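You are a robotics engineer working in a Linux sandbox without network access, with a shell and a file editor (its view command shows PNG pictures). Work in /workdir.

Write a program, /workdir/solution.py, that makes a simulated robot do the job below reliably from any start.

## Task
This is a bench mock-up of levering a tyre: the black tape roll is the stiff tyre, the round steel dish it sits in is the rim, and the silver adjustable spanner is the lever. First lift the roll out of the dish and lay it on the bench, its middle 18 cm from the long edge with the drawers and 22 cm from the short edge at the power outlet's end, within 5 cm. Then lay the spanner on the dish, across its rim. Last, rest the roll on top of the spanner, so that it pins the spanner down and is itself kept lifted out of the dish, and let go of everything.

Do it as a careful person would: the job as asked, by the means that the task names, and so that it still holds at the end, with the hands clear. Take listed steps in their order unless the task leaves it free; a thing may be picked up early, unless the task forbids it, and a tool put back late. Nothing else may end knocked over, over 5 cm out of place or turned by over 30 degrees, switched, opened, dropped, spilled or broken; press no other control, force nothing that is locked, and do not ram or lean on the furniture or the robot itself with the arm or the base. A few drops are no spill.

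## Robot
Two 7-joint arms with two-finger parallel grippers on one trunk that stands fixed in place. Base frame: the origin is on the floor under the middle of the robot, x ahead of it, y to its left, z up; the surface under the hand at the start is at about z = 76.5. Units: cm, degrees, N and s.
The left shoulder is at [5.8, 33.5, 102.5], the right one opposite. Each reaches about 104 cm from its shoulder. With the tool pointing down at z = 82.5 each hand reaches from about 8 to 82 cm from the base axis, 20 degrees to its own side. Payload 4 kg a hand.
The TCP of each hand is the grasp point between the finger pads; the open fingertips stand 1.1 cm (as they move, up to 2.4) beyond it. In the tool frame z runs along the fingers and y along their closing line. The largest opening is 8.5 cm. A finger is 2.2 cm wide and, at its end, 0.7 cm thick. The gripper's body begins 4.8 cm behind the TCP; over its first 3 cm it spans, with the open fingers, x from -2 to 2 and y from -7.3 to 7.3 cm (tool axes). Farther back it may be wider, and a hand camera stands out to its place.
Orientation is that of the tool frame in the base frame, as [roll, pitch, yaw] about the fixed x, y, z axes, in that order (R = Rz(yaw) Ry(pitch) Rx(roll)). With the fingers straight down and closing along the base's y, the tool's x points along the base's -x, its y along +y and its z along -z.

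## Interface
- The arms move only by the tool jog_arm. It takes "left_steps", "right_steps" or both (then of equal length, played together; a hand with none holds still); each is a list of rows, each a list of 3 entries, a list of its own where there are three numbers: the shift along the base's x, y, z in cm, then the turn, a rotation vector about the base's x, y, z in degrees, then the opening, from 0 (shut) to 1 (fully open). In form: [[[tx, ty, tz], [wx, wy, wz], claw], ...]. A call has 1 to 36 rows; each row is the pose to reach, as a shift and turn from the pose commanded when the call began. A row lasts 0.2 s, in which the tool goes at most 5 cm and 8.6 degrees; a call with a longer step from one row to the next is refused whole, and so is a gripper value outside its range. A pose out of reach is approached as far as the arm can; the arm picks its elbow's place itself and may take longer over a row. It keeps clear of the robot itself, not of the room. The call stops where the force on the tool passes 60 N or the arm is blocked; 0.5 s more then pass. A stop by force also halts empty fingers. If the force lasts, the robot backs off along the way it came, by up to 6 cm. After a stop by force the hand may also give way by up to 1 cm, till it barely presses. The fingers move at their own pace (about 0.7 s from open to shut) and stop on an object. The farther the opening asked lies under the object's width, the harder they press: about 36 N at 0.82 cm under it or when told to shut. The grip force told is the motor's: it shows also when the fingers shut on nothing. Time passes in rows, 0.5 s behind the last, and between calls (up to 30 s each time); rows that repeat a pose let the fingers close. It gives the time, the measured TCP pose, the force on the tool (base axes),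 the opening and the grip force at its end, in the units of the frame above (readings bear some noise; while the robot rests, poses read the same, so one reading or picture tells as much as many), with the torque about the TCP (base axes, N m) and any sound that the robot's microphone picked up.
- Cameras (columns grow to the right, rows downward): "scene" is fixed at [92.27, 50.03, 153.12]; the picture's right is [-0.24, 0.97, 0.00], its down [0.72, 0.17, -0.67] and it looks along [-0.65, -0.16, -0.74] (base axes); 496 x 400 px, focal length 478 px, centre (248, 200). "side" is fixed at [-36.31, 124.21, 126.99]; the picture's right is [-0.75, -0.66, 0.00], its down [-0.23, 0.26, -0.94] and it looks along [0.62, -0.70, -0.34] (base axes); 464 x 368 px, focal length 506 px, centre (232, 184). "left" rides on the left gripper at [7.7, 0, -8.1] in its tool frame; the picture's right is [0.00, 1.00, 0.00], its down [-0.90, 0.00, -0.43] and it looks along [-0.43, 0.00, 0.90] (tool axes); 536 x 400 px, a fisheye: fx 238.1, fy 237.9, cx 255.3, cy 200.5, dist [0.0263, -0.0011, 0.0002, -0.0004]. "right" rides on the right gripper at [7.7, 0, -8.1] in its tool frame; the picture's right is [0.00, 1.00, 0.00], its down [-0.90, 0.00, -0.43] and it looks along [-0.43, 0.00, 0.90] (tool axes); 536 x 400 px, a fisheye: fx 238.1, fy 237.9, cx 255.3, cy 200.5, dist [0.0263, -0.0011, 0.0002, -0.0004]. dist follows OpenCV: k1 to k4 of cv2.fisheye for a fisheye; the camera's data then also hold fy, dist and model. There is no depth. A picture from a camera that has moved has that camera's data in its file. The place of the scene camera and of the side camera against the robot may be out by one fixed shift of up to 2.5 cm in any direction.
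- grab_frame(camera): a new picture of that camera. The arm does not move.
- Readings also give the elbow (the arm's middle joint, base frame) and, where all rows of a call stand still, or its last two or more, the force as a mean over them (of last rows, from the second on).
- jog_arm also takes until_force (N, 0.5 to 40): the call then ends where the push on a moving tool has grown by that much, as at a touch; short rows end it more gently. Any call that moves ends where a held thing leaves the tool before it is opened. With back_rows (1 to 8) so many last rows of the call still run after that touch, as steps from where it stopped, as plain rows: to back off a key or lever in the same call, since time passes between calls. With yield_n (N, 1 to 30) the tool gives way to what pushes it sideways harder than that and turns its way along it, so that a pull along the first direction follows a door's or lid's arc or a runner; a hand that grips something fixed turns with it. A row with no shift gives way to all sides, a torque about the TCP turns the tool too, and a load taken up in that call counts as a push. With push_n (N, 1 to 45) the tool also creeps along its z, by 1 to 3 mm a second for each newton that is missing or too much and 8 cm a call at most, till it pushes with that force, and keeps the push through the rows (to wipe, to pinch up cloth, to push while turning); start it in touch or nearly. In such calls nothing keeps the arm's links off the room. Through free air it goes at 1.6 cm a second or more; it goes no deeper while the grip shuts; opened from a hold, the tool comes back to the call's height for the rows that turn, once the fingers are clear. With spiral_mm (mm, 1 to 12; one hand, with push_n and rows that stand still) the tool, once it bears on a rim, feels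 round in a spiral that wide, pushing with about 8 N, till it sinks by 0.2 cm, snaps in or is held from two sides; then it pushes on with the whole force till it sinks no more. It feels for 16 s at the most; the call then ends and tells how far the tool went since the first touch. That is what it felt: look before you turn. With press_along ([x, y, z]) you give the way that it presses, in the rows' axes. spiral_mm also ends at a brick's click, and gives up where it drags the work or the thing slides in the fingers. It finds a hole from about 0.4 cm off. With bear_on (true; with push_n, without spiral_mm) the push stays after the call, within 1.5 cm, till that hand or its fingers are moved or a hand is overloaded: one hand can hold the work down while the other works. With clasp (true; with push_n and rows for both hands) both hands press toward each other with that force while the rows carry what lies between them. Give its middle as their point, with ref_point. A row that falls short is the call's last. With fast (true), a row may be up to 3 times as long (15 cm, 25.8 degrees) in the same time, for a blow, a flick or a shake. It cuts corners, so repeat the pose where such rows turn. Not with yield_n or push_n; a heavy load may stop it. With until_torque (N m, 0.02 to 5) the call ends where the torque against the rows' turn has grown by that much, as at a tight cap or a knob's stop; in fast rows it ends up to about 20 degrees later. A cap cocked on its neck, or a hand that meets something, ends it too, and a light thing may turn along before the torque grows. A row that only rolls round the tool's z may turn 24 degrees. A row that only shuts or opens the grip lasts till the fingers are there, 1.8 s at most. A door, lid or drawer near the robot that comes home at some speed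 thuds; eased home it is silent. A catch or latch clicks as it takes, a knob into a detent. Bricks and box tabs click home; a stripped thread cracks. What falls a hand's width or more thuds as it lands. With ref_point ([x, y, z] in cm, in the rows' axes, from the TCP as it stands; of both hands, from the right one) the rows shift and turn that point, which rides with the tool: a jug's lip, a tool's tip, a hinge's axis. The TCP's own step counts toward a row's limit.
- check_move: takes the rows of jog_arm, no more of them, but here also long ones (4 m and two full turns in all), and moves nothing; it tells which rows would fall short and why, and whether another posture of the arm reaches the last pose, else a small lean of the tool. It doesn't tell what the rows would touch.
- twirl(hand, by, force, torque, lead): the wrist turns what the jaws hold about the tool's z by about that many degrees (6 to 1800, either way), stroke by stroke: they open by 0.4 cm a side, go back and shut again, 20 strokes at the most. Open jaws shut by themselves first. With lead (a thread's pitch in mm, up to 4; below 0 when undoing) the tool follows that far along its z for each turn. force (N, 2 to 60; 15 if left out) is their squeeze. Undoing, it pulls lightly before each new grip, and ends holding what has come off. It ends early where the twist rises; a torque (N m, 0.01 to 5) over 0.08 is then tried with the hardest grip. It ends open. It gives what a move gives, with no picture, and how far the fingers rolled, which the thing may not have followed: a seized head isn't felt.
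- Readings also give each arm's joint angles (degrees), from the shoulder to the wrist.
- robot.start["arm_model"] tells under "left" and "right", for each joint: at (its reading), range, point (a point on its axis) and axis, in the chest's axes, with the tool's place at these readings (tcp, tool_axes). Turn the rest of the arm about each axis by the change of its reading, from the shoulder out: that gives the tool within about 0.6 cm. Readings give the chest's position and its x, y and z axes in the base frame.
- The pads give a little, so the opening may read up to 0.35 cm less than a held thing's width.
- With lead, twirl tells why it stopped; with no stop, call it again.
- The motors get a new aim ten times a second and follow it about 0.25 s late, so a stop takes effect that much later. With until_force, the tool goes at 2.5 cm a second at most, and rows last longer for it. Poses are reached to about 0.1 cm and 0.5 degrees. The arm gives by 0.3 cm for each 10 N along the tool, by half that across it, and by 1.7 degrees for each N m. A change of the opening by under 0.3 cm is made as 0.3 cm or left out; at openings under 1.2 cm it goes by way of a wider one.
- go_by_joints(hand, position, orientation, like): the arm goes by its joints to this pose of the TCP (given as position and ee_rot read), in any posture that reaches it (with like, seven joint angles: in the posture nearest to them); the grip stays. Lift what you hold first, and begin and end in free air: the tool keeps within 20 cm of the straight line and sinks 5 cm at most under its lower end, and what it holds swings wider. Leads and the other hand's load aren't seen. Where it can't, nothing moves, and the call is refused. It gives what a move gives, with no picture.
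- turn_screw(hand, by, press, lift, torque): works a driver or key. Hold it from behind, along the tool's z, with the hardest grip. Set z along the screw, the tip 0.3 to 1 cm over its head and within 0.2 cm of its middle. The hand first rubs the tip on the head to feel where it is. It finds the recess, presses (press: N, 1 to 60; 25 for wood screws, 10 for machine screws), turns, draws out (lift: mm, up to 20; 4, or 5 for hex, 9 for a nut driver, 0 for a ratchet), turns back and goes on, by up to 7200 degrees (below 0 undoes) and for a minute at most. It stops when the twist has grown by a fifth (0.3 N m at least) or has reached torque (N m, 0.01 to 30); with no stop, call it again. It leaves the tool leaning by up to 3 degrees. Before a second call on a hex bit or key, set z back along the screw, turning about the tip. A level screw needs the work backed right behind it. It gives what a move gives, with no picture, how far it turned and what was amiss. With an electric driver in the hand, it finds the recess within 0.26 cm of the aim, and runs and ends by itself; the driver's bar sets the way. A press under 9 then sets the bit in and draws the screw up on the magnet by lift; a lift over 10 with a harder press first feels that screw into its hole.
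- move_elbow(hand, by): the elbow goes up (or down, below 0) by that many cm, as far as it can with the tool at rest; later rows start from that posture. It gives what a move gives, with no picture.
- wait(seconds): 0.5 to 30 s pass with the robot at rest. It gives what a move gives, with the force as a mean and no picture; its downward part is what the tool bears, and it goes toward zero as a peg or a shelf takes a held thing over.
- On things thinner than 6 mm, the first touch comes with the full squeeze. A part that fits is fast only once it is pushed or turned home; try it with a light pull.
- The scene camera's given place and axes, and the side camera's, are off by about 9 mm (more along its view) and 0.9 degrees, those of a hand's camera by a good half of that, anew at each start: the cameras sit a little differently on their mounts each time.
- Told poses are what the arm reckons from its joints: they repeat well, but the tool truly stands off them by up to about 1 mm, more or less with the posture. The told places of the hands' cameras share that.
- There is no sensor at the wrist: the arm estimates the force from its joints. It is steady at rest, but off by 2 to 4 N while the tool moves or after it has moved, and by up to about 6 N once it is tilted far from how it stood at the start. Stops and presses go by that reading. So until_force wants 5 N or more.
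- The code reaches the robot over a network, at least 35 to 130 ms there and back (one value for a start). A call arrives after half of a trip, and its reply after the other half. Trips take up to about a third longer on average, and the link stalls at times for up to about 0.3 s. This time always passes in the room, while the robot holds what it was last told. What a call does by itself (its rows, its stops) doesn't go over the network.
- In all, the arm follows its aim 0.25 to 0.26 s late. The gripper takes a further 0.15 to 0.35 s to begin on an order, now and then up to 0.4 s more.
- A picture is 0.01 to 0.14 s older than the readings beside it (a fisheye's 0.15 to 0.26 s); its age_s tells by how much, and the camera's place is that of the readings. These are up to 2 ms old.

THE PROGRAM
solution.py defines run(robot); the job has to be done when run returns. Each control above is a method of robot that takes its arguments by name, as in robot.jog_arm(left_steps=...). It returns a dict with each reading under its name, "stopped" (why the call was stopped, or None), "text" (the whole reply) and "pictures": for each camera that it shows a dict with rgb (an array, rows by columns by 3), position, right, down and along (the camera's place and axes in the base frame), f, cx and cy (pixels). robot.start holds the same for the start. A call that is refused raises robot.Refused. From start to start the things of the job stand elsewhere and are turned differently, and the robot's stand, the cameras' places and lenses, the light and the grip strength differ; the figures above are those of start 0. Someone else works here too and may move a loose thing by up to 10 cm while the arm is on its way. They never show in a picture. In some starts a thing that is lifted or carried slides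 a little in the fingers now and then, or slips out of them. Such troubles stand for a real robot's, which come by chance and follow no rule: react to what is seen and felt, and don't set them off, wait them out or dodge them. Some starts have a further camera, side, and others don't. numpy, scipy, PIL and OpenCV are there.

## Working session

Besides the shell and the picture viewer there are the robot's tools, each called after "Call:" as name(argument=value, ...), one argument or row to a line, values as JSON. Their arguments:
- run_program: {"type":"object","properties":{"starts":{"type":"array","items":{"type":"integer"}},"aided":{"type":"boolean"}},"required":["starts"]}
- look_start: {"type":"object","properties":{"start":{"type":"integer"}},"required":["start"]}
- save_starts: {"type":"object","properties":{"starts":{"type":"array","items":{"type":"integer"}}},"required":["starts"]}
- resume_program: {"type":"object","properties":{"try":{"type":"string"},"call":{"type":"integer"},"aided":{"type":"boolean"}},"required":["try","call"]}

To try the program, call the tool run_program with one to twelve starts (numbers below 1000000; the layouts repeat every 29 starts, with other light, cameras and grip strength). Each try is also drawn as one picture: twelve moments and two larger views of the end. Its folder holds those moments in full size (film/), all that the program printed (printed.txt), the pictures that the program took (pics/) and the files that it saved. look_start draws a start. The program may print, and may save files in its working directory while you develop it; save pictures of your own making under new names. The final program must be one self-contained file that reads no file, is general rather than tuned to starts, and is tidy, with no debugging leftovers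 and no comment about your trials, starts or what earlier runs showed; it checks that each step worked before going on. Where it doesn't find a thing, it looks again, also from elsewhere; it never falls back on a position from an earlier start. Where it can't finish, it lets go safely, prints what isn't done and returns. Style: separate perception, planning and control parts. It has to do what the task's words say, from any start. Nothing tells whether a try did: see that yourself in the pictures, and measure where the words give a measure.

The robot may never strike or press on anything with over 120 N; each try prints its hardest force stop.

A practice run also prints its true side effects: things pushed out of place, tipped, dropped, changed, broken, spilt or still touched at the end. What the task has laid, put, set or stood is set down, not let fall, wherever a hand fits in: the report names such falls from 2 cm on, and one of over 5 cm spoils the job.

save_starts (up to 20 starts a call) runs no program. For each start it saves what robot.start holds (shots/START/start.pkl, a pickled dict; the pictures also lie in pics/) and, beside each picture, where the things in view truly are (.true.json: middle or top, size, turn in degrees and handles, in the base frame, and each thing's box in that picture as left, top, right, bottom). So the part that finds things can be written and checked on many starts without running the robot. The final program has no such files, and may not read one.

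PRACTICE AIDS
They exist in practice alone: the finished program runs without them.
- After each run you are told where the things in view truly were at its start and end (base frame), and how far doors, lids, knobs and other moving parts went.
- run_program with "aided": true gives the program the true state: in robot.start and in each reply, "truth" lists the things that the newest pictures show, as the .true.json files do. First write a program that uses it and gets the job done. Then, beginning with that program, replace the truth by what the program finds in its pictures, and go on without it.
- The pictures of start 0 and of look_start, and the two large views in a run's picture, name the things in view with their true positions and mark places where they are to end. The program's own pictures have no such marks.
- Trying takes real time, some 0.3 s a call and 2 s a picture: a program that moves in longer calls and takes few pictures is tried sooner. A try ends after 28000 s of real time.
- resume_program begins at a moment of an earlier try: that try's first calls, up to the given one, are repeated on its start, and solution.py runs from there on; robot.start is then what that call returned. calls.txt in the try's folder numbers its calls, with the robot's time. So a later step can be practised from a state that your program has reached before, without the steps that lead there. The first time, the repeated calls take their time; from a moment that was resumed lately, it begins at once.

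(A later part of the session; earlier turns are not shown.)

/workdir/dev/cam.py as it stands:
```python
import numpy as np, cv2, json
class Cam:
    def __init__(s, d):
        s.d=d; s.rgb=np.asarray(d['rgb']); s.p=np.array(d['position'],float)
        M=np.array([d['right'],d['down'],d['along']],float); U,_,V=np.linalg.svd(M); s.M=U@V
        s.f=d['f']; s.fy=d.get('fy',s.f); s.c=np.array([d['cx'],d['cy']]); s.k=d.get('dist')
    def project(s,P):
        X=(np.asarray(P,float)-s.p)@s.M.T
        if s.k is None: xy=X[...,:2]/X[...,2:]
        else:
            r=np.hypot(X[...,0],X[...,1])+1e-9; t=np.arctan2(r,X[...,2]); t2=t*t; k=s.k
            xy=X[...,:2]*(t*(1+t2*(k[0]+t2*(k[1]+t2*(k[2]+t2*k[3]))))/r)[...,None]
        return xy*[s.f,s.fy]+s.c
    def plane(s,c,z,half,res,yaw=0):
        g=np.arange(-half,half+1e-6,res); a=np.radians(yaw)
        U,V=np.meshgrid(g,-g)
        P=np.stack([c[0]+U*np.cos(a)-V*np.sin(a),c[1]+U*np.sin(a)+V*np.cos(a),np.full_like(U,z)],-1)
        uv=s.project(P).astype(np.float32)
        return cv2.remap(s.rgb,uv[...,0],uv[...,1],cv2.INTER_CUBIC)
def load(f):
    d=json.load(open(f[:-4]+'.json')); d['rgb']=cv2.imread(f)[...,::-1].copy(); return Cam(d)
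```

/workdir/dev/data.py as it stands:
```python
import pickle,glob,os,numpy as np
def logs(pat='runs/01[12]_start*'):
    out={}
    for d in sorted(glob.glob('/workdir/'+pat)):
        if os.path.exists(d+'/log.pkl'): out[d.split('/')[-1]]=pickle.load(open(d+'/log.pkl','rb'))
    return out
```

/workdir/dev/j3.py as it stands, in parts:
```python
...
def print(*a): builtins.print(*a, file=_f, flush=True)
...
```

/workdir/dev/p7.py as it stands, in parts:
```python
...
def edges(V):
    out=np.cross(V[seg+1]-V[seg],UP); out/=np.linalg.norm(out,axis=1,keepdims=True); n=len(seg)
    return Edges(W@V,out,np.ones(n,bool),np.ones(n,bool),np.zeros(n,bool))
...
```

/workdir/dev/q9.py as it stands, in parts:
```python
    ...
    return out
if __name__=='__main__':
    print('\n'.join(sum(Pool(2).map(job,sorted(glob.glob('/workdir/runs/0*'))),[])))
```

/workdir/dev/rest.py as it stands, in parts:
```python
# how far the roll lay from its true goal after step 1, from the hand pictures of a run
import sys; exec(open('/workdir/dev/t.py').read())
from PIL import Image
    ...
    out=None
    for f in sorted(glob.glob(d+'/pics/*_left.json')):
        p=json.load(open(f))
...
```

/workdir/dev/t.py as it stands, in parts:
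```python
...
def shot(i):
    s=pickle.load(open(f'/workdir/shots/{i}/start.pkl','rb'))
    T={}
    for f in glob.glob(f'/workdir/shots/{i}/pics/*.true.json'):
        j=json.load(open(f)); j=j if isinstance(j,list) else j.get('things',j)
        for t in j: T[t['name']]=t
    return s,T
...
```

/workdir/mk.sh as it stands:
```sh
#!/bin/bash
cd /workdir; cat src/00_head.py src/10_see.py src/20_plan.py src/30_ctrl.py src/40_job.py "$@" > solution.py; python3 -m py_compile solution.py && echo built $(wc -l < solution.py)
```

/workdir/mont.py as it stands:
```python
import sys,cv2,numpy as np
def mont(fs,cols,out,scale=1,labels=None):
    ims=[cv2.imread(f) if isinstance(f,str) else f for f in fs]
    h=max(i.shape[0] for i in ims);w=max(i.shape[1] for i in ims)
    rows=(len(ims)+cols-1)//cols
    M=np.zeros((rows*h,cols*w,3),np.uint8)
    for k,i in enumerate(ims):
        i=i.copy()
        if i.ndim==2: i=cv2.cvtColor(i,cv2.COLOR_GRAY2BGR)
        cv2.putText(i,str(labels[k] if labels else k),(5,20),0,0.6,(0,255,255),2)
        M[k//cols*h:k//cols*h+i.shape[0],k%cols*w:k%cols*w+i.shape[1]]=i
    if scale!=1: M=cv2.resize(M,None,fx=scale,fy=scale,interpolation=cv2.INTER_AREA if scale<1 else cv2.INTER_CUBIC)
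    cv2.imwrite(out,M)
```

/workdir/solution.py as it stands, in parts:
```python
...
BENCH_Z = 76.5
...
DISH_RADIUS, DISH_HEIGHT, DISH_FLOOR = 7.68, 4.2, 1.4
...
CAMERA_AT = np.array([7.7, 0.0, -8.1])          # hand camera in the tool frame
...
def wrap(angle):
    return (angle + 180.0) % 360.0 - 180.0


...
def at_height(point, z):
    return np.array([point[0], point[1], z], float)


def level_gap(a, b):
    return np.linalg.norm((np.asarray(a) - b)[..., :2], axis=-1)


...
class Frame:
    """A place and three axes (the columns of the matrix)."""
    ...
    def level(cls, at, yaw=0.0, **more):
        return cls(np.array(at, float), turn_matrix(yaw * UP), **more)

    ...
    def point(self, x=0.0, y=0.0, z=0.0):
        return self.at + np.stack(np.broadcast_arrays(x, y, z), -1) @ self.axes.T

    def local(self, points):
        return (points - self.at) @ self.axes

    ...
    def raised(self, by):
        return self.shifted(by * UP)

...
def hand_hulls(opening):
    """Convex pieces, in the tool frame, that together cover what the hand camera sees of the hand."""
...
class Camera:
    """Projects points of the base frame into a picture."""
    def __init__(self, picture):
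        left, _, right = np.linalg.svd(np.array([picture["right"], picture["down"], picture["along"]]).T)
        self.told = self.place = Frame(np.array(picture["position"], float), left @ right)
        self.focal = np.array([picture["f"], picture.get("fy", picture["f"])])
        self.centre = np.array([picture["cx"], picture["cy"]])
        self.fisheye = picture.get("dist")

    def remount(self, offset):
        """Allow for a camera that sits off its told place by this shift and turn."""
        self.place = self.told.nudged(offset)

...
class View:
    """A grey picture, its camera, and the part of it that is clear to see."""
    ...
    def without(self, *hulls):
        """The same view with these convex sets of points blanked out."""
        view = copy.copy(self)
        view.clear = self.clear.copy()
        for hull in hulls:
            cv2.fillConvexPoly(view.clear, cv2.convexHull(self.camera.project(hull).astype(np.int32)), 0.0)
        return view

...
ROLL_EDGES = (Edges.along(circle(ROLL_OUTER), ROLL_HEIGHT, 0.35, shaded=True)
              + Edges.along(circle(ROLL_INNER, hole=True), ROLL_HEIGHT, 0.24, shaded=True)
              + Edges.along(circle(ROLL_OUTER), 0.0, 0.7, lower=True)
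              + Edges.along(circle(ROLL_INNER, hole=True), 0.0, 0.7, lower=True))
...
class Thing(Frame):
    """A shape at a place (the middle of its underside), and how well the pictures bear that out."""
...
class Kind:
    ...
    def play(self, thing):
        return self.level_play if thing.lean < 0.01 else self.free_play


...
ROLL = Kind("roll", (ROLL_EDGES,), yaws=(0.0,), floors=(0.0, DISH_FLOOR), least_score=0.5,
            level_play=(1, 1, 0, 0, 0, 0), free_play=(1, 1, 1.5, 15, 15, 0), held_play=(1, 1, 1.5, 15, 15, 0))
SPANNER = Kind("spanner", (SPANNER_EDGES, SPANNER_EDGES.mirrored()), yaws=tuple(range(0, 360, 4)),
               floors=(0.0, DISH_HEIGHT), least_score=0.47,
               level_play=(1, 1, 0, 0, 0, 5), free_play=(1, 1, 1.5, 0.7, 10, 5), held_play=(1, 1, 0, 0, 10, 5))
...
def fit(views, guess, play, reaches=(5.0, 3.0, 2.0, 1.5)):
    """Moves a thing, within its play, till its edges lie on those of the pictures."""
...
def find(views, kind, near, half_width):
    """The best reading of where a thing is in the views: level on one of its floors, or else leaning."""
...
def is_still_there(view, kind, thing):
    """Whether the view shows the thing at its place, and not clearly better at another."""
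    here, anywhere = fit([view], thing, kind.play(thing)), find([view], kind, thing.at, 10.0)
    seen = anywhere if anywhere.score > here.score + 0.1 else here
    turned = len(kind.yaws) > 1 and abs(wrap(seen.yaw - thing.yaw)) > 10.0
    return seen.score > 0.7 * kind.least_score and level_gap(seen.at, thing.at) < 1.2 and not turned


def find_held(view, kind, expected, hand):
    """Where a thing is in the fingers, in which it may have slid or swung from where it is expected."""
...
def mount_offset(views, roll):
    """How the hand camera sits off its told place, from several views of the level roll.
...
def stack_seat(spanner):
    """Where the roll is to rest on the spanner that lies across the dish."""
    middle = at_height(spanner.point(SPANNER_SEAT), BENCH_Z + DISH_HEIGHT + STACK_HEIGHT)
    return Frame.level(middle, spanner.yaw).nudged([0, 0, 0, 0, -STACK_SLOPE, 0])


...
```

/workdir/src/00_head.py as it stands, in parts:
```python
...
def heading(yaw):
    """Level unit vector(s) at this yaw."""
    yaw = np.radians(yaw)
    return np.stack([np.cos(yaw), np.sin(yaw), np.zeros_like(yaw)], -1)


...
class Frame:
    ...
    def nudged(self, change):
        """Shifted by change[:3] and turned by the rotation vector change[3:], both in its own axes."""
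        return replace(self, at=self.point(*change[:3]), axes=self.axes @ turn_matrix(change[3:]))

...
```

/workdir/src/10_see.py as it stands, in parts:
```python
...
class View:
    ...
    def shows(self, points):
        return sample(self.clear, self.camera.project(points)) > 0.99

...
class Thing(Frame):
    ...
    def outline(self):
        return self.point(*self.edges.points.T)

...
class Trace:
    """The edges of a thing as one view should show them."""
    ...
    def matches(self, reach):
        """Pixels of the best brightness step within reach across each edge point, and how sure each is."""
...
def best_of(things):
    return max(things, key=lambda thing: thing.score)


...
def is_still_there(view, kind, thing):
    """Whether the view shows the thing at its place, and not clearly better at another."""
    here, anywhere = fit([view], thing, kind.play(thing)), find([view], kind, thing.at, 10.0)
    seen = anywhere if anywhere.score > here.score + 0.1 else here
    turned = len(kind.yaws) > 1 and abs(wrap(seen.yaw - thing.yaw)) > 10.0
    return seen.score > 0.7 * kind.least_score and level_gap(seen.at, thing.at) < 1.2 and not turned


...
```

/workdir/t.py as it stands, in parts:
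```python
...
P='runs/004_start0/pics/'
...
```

View /tmp/m106.png

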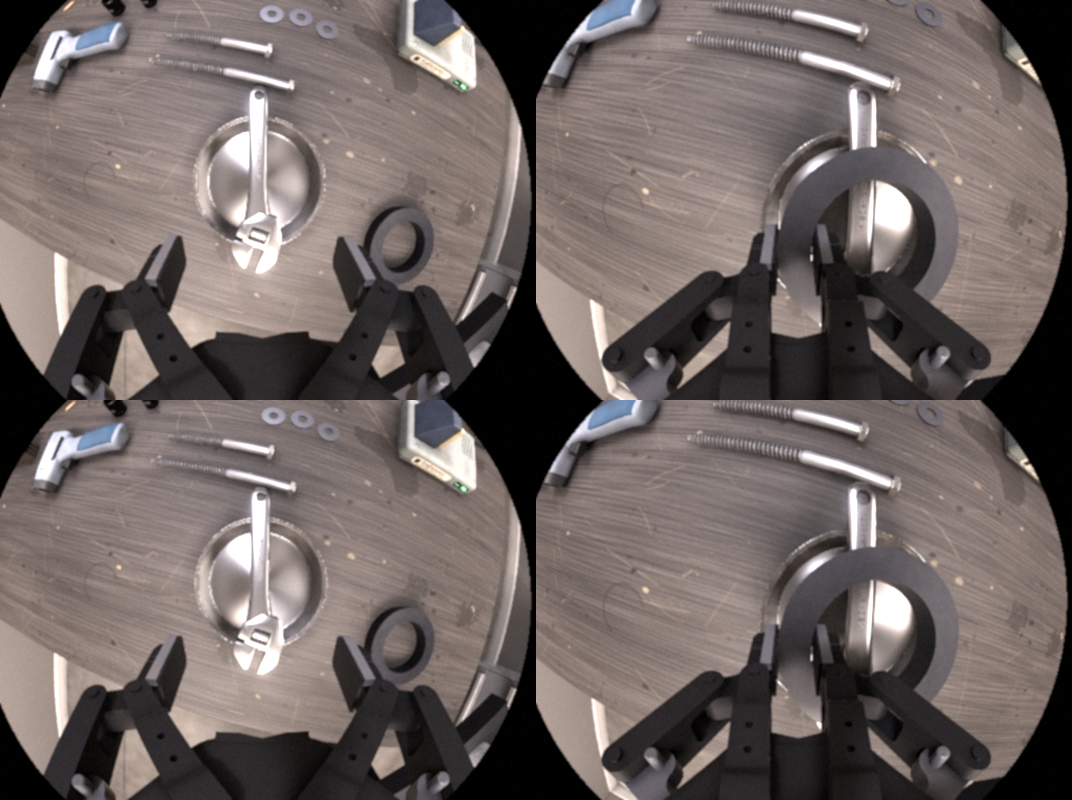

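```bash
cd /workdir; sed -n 350,398p solution.py; cat > dev/q5.py <<'EOF'
# replay of the look at the spanner under the hovering roll
import sys; exec(open('/workdir/dev/t.py').read())
from PIL import Image
from multiprocessing import Pool
CAM=np.array([[0,1,0],[-.9026,0,-.4305],[-.4305,0,.9026]]).T
def load(f):
    p=json.load(open(f)); p['rgb']=np.array(Image.open(f[:-4]+'png').convert('RGB')); return p
def hand_of(p):
    c=Camera(p).told; ax=c.axes@CAM.T; u,_,v=np.linalg.svd(ax); ax=u@v
    return Frame(c.at-ax@CAMERA_AT,ax)
def mk(p,opening,mount):
    v=View(p); v.rgb=p['rgb']; v.camera.remount(mount); h=hand_of(p)
    return v.without(*[h.point(*x.T) for x in hand_hulls(opening)]),h
def cases(d):
    n=int(d.split('start')[1]); s,T=shot(n)
    fs=sorted(glob.glob(d+'/pics/*_left.json'))[1:]; ps=[load(f) for f in fs]
    roll=Thing.level(at_height(T[R]['centre'],BENCH_Z+DISH_FLOOR),edges=ROLL_EDGES)
    mount,roll=mount_offset([mk(p,8.5,np.zeros(6))[0] for p in ps[1:5]],roll)
    out=[]; sp=None
    for i,p in enumerate(ps):
        h=hand_of(p); pos=np.array(p['position'])
        if i>14 and level_gap(pos,roll.at)<2.5 and 104.8<pos[2]<106.2 and i+1<len(ps) and 104.8<ps[i+1]['position'][2]<106.2:
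            vs=[mk(q,8.5,mount)[0] for q in ps[i:i+2]]
            sp=find(vs,SPANNER,roll.at,4.0); last=i
        elif sp is not None and level_gap(h.point(z=1.5),roll.at)<6.5 and 82<h.point(z=1.5)[2]<86 and i>last+1:
            v,h=mk(p,1.8,mount)
            seen=find_held(v,ROLL,replace(stack_seat(sp).raised(1.3).__class__ and Thing(stack_seat(sp).raised(1.3).at,stack_seat(sp).axes,ROLL_EDGES)),h)
            out.append((n,fs[i].split('/')[-1],v.without(*seen.hulls),sp,seen))
    return out
def one(d):
    res=[]
    for n,f,v,sp,seen in cases(d):
        here,any_=fit([v],sp,SPANNER.play(sp)),find([v],SPANNER,sp.at,10.0)
        res.append(f"{n} {f} roll {seen.score:.2f} known {sp.score:.2f} here {here.score:.2f} d {sp.local(here.at)} any {any_.score:.2f} d {sp.local(any_.at)} yaw {wrap(any_.yaw-sp.yaw):.0f} lean {any_.lean:.0f} ok {is_still_there(v,SPANNER,sp)}")
    return res
if __name__=='__main__':
    ds=[d for a in sys.argv[1:] for d in sorted(glob.glob(f'/workdir/runs/{a}*'))]
    with Pool(8) as P:
        for r in P.imap(one,ds): print(*r,sep='\n')
EOF
OMP_NUM_THREADS=1 python dev/q5.py 032 034
```

```text
    least_score: float

    def play(self, thing):
        return self.level_play if thing.lean < 0.01 else self.free_play


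DISH = Kind("dish", (DISH_EDGES,), yaws=(0.0,), floors=(0.0,), least_score=0.42,
            level_play=(1, 1, 0, 0, 0, 0), free_play=None, held_play=None)
ROLL = Kind("roll", (ROLL_EDGES,), yaws=(0.0,), floors=(0.0, DISH_FLOOR), least_score=0.5,
            level_play=(1, 1, 0, 0, 0, 0), free_play=(1, 1, 1.5, 15, 15, 0), held_play=(1, 1, 1.5, 15, 15, 0))
SPANNER = Kind("spanner", (SPANNER_EDGES, SPANNER_EDGES.mirrored()), yaws=tuple(range(0, 360, 4)),
               floors=(0.0, DISH_HEIGHT), least_score=0.47,
               level_play=(1, 1, 0, 0, 0, 5), free_play=(1, 1, 1.5, 0.7, 10, 5), held_play=(1, 1, 0, 0, 10, 5))


# ======================================================================================
# Perception: finding shapes in pictures
# ======================================================================================

class Trace:
    """The edges of a thing as one view should show them."""

    def __init__(self, view, thing):
        edges = thing.edges.seen_from(thing.local(view.camera.place.at))
        shown = view.shows(thing.point(*edges.points.T))
        self.view, self.edges, self.share = view, edges.only(shown), shown.mean()
        self.pixels = self.project(thing)
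        run = view.camera.project(thing.point(*(self.edges.points + 0.05 * np.cross(UP, self.edges.outward)).T))
        self.run = (run - self.pixels) / (np.linalg.norm(run - self.pixels, axis=1, keepdims=True) + 1e-9)
        self.across = self.run[:, ::-1] * [-1.0, 1.0]
        self.zoom = max(1.0, 20.0 / np.linalg.norm(thing.at - view.camera.place.at))

    def project(self, frame):
        return self.view.camera.project(frame.point(*self.edges.points.T))

    def matches(self, reach):
        """Pixels of the best brightness step within reach across each edge point, and how sure each is."""
        reach *= self.zoom
        offsets = 0.25 * np.arange(-round(4 * reach) - 1, round(4 * reach) + 2)
        pixels = self.pixels[:, None] + offsets[:, None] * self.across[:, None]
        slope = sum(sample(self.view.slope, pixels + k * self.run[:, None]) for k in (-1.5, 0.0, 1.5)) / 3.0
        step, stray = np.sum(slope * self.across[:, None], -1), np.sum(slope * self.run[:, None], -1)
        step = np.where(self.edges.shaded[:, None], np.maximum(-step, 0.0), np.abs(step))
        peak = (step[:, 1:-1] > step[:, :-2]) & (step[:, 1:-1] >= step[:, 2:])
        step, stray, offsets = step[:, 1:-1], stray[:, 1:-1], offsets[1:-1]
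        sure = peak * step ** 2 / (step ** 2 + 4.0 * stray ** 2 + self.view.faint ** 2)
        best = np.argmax(sure * step ** 0.3 * np.exp(-(offsets / reach) ** 2), axis=1)
        return self.pixels + offsets[best, None] * self.across, sure[np.arange(len(best)), best]

101 157_left.json roll 0.75 known 0.63 here 0.75 d [-0.02 -0.09  0.  ] any 0.47 d [ 0.93 -1.63 -4.2 ] yaw -7 lean 0 ok True
103 138_left.json roll 0.66 known 0.62 here 0.55 d [0.01 0.03 0.  ] any 0.30 d [-11.85   0.15   0.  ] yaw 80 lean 0 ok True
107 134_left.json roll 0.77 known 0.75 here 0.82 d [-0.06  0.05  0.  ] any 0.84 d [-0.06  0.05  0.  ] yaw 0 lean 0 ok True
110 169_left.json roll 0.72 known 0.69 here 0.70 d [0.07 0.06 0.  ] any 0.68 d [0.06 0.07 0.  ] yaw -0 lean 0 ok True
111 156_left.json roll 0.71 known 0.66 here 0.85 d [-0.    0.08  0.  ] any 0.87 d [-0.    0.08  0.  ] yaw -1 lean 0 ok True
115 156_left.json roll 0.71 known 0.73 here 0.39 d [-0.15 -0.08  0.  ] any 0.28 d [-9.64 -3.38  1.71] yaw 67 lean 9 ok True
87 146_left.json roll 0.71 known 0.72 here 0.53 d [ 0.17 -0.2   0.  ] any 0.24 d [-3.34  4.95 -4.2 ] yaw -137 lean 0 ok True
88 134_left.json roll 0.69 known 0.74 here 0.79 d [ 0.05 -0.12  0.  ] any 0.87 d [ 0.05 -0.17  0.  ] yaw 1 lean 0 ok True
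90 180_left.json roll 0.76 known 0.68 here 0.58 d [-0.01  0.08  0.  ] any 0.57 d [-1.36 -1.48 -4.2 ] yaw -1 lean 0 ok True
94 156_left.json roll 0.74 known 0.67 here 0.65 d [ 0.12 -0.2   0.  ] any 0.31 d [-5.87  6.34  0.  ] yaw -105 lean 0 ok True
96 134_left.json roll 0.71 known 0.76 here 0.81 d [-0.07 -0.12  0.  ] any 0.81 d [-0.06 -0.11  0.  ] yaw 1 lean 0 ok True
99 140_left.json roll 0.72 known 0.69 here 0.51 d [ 0.1  -0.12  0.  ] any 0.45 d [-1.1  -1.17 -4.2 ] yaw -1 lean 0 ok True
100 134_left.json roll 0.72 known 0.79 here 0.77 d [-0.06 -0.25  0.  ] any 0.63 d [-0.06  0.08  0.  ] yaw 1 lean 0 ok True
102 136_left.json roll 0.71 known 0.71 here 0.68 d [-0.03 -0.14  0.  ] any 0.68 d [-0.03 -0.14  0.  ] yaw 2 lean 0 ok True
104 136_left.json roll 0.73 known 0.77 here 0.76 d [ 0.1  -0.06  0.  ] any 0.75 d [ 0.11 -0.24  0.  ] yaw 2 lean 0 ok True
105 136_left.json roll 0.73 known 0.80 here 0.63 d [0.07 0.13 0.  ] any 0.35 d [-10.28  -2.44   0.  ] yaw 57 lean 0 ok True
106 137_left.json roll 0.67 known 0.71 here 0.53 d [ 0.17 -0.02  0.  ] any 0.30 d [-12.17   1.87  -4.2 ] yaw -124 lean 0 ok True
106 175_left.json roll 0.65 known 0.71 here 0.62 d [ 0.17 -0.03  0.  ] any 0.28 d [-12.27   1.66  -4.2 ] yaw -125 lean 0 ok True
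89 134_left.json roll 0.68 known 0.81 here 0.77 d [0.06 0.13 0.  ] any 0.77 d [0.06 0.12 0.  ] yaw -0 lean 0 ok True
91 136_left.json roll 0.81 known 0.71 here 0.72 d [ 0.03 -0.24  0.  ] any 0.48 d [-1.42 -1.12 -4.2 ] yaw -1 lean 0 ok True
92 137_left.json roll 0.71 known 0.74 here 0.61 d [-0.04  0.09  0.  ] any 0.54 d [-0.53 -0.63 -1.83] yaw -0 lean 1 ok True

95 148_left.json roll 0.67 known 0.80 here 0.67 d [0.08 0.03 0.  ] any 0.43 d [-7.87 -0.24  0.  ] yaw -179 lean 0 ok True
97 134_left.json roll 0.75 known 0.66 here 0.63 d [ 0.06 -0.22  0.  ] any 0.25 d [-8.02  6.65 -4.2 ] yaw -107 lean 0 ok True
98 136_left.json roll 0.65 known 0.75 here 0.60 d [0.04 0.18 0.  ] any 0.59 d [0.04 0.17 0.  ] yaw -1 lean 0 ok True
```

```bash
cd /workdir; cat > dev/q6.py <<'EOF'
import sys; exec(open('/workdir/dev/q5.py').read().split("def one(")[0])
def raw(v,t):
    tr_=Trace(v,t); return tr_.matches(1.0)[1].mean(), tr_.share, v.shows(t.outline[~t.edges.lower]).mean()
def one(d):
    res=[]; rng=np.random.default_rng(0)
    for n,f,v0,sp,seen in cases(d):
        p=load(d+'/pics/'+f); mount=np.r_[v0.camera.told.local(v0.camera.place.at),Rotation.from_matrix(v0.camera.told.axes.T@v0.camera.place.axes).as_rotvec(degrees=True)]
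        rows=[]
        for k in range(12):
            v,h=mk(p,rng.uniform(1.6,2.1),mount+rng.normal(0,[.03]*3+[.1]*3)); v=v.without(*seen.nudged(rng.normal(0,[.05]*3+[.5]*3)).hulls)
            s=sp.nudged(np.r_[rng.normal(0,.08,2),0,0,0,rng.normal(0,.4)])
            here,any_=fit([v],s,SPANNER.play(s)),find([v],SPANNER,s.at,10.0)
            ok=is_still_there(v,SPANNER,s); rows.append((here.score,any_.score,*raw(v,here),ok))
            if not ok: res.append(f"   FAIL here {here.score:.2f} any {any_.score:.2f} d {s.local(any_.at)} yaw {wrap(any_.yaw-s.yaw):.0f}")
        r=np.array(rows,float); res.append(f"{n} {f} here {r[:,0].min():.2f}-{r[:,0].max():.2f} any-here max {(r[:,1]-r[:,0]).max():.2f} raw {r[:,2].min():.2f} share {r[:,3].min():.2f} ok {r[:,5].mean():.2f}")
    return res
if __name__=='__main__':
    ds=[d for a in sys.argv[1:] for d in sorted(glob.glob(f'/workdir/runs/{a}*'))]
    with Pool(8) as P:
        for r in P.imap(one,ds): print(*r,sep='\n')
EOF
nproc; time OMP_NUM_THREADS=1 python dev/q6.py 032 034
```

```text
2
101 157_left.json here 0.74-0.77 any-here max 0.01 raw 0.74 share 0.44 ok 1.00
103 138_left.json here 0.36-0.57 any-here max -0.06 raw 0.43 share 0.27 ok 1.00
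107 134_left.json here 0.81-0.82 any-here max 0.01 raw 0.81 share 0.50 ok 1.00
110 169_left.json here 0.68-0.72 any-here max 0.01 raw 0.68 share 0.49 ok 1.00
111 156_left.json here 0.83-0.86 any-here max 0.04 raw 0.83 share 0.50 ok 1.00
115 156_left.json here 0.36-0.47 any-here max -0.03 raw 0.42 share 0.27 ok 1.00
87 146_left.json here 0.47-0.59 any-here max -0.16 raw 0.53 share 0.26 ok 1.00
88 134_left.json here 0.76-0.82 any-here max 0.11 raw 0.76 share 0.48 ok 1.00
90 180_left.json here 0.55-0.75 any-here max -0.01 raw 0.64 share 0.27 ok 1.00
94 156_left.json here 0.52-0.66 any-here max -0.06 raw 0.62 share 0.27 ok 1.00
96 134_left.json here 0.70-0.83 any-here max 0.12 raw 0.70 share 0.51 ok 1.00
99 140_left.json here 0.38-0.57 any-here max -0.05 raw 0.46 share 0.27 ok 1.00
100 134_left.json here 0.50-0.79 any-here max 0.01 raw 0.51 share 0.30 ok 1.00
102 136_left.json here 0.66-0.69 any-here max 0.04 raw 0.66 share 0.47 ok 1.00
104 136_left.json here 0.74-0.76 any-here max 0.01 raw 0.74 share 0.50 ok 1.00
105 136_left.json here 0.60-0.66 any-here max -0.05 raw 0.72 share 0.27 ok 1.00
106 137_left.json here 0.36-0.58 any-here max -0.07 raw 0.43 share 0.27 ok 1.00
106 175_left.json here 0.43-0.66 any-here max -0.15 raw 0.50 share 0.27 ok 1.00
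89 134_left.json here 0.75-0.78 any-here max 0.06 raw 0.75 share 0.50 ok 1.00
91 136_left.json here 0.55-0.74 any-here max -0.03 raw 0.64 share 0.27 ok 1.00
92 137_left.json here 0.40-0.59 any-here max 0.04 raw 0.44 share 0.29 ok 1.00

95 148_left.json here 0.64-0.70 any-here max -0.22 raw 0.75 share 0.28 ok 1.00
97 134_left.json here 0.47-0.73 any-here max 0.12 raw 0.54 share 0.28 ok 1.00
98 136_left.json here 0.57-0.63 any-here max 0.10 raw 0.57 share 0.50 ok 1.00
real	6m27.898s
user	12m5.308s
sys	0m0.713s
```

```bash
cd /workdir; cat > dev/q7.py <<'EOF'
import sys,os; exec(open('/workdir/dev/q5.py').read().split("def one(")[0])
def variants(v,s):
    play=SPANNER.play(s)
    a=fit([v],s,play)
    b=best_of([a]+[fit([v],s.nudged([0,y,0,0,0,0]),play) for y in (-.25,.25)])
    c=best_of([a,fit([v],s,play,(2.0,1.5))])
    e=best_of([a]+[fit([v],s.nudged([0,y,0,0,0,0]),play,(2.0,1.5)) for y in (-.2,0,.2)])
    return a,b,c,e
def verdict(here,any_,s):
    seen=any_ if any_.score>here.score+.1 else here
    return seen.score>.7*SPANNER.least_score and level_gap(seen.at,s.at)<1.2 and abs(wrap(seen.yaw-s.yaw))<=10
def one(d):
    res=[]; rng=np.random.default_rng(0)
    for n,f,v,sp,seen in cases(d):
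        any_=find([v],SPANNER,sp.at,10.0); sc=[]; miss=[]
        for k in range(12):
            s=sp.nudged(np.r_[rng.normal(0,.1,2),0,0,0,rng.normal(0,.5)])
            sc.append([h.score for h in variants(v,s)])
        for k in range(12):
            s=sp.nudged(np.r_[(rng.uniform(2,7)*heading(rng.uniform(0,360)))[:2],0,0,0,rng.normal(0,5)])
            miss.append([verdict(h,any_,s) for h in variants(v,s)])
        res.append((n,np.min(sc,0),np.sum(miss,0)))
    return res
if __name__=='__main__':
    ds=[d for a in sys.argv[1:] for d in sorted(glob.glob(f'/workdir/runs/{a}*'))]; tot=0
    with Pool(2) as P:
        for r in P.imap(one,ds):
            for x in r: print(*x); tot=tot+x[2]
    print(tot)
EOF
time OMP_NUM_THREADS=1 python dev/q7.py 032 034
```

```text
101 [0.74 0.75 0.74 0.75] [1 1 1 1]
103 [0.36 0.47 0.36 0.48] [0 0 0 0]
107 [0.82 0.82 0.82 0.82] [0 0 0 0]
110 [0.68 0.68 0.68 0.7 ] [0 0 0 0]
111 [0.85 0.86 0.85 0.85] [0 0 0 0]
115 [0.38 0.44 0.38 0.39] [0 0 0 0]
87 [0.45 0.54 0.45 0.55] [0 0 0 0]
88 [0.76 0.82 0.76 0.78] [0 0 0 0]
90 [0.5  0.75 0.53 0.57] [1 1 1 1]
94 [0.52 0.66 0.52 0.62] [0 0 0 0]
96 [0.8  0.81 0.8  0.8 ] [0 0 0 0]
99 [0.38 0.53 0.41 0.41] [1 1 1 1]
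100 [0.63 0.78 0.63 0.71] [0 0 0 0]
102 [0.68 0.68 0.68 0.68] [0 0 0 0]
104 [0.73 0.75 0.74 0.76] [0 0 0 0]
105 [0.61 0.63 0.62 0.63] [0 0 0 0]
106 [0.36 0.53 0.36 0.47] [0 0 0 0]
106 [0.36 0.6  0.38 0.6 ] [0 1 0 0]
89 [0.77 0.77 0.77 0.77] [0 0 0 0]
91 [0.43 0.7  0.54 0.6 ] [1 1 1 1]
92 [0.43 0.57 0.47 0.48] [0 0 0 0]
95 [0.65 0.67 0.67 0.67] [1 1 1 1]
97 [0.47 0.72 0.48 0.55] [0 0 0 0]
98 [0.58 0.59 0.58 0.59] [0 0 0 0]
[5 6 5 5]
real	1m52.975s
user	3m29.604s
sys	0m0.858s
```

```bash
cd /workdir; python - <<'EOF'
p='src/10_see.py'; s=open(p).read()
old="""    here, anywhere = fit([view], thing, kind.play(thing)), find([view], kind, thing.at, 10.0)
"""
new="""    here = best_of(fit([view], thing.nudged([0, side, 0, 0, 0, 0]), kind.play(thing)) for side in (-0.25, 0.0, 0.25))
    anywhere = find([view], kind, thing.at, 10.0)
"""
assert s.count(old)==1; open(p,'w').write(s.replace(old,new))
EOF
./mk.sh; diff solution.py backup_v2.py; awk 'length>120' solution.py | wc -l; python -c "import solution"
```

```text
built 1321
494,495c494
<     here = best_of(fit([view], thing.nudged([0, side, 0, 0, 0, 0]), kind.play(thing)) for side in (-0.25, 0.0, 0.25))
<     anywhere = find([view], kind, thing.at, 10.0)
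---
>     here, anywhere = fit([view], thing, kind.play(thing)), find([view], kind, thing.at, 10.0)
0
```

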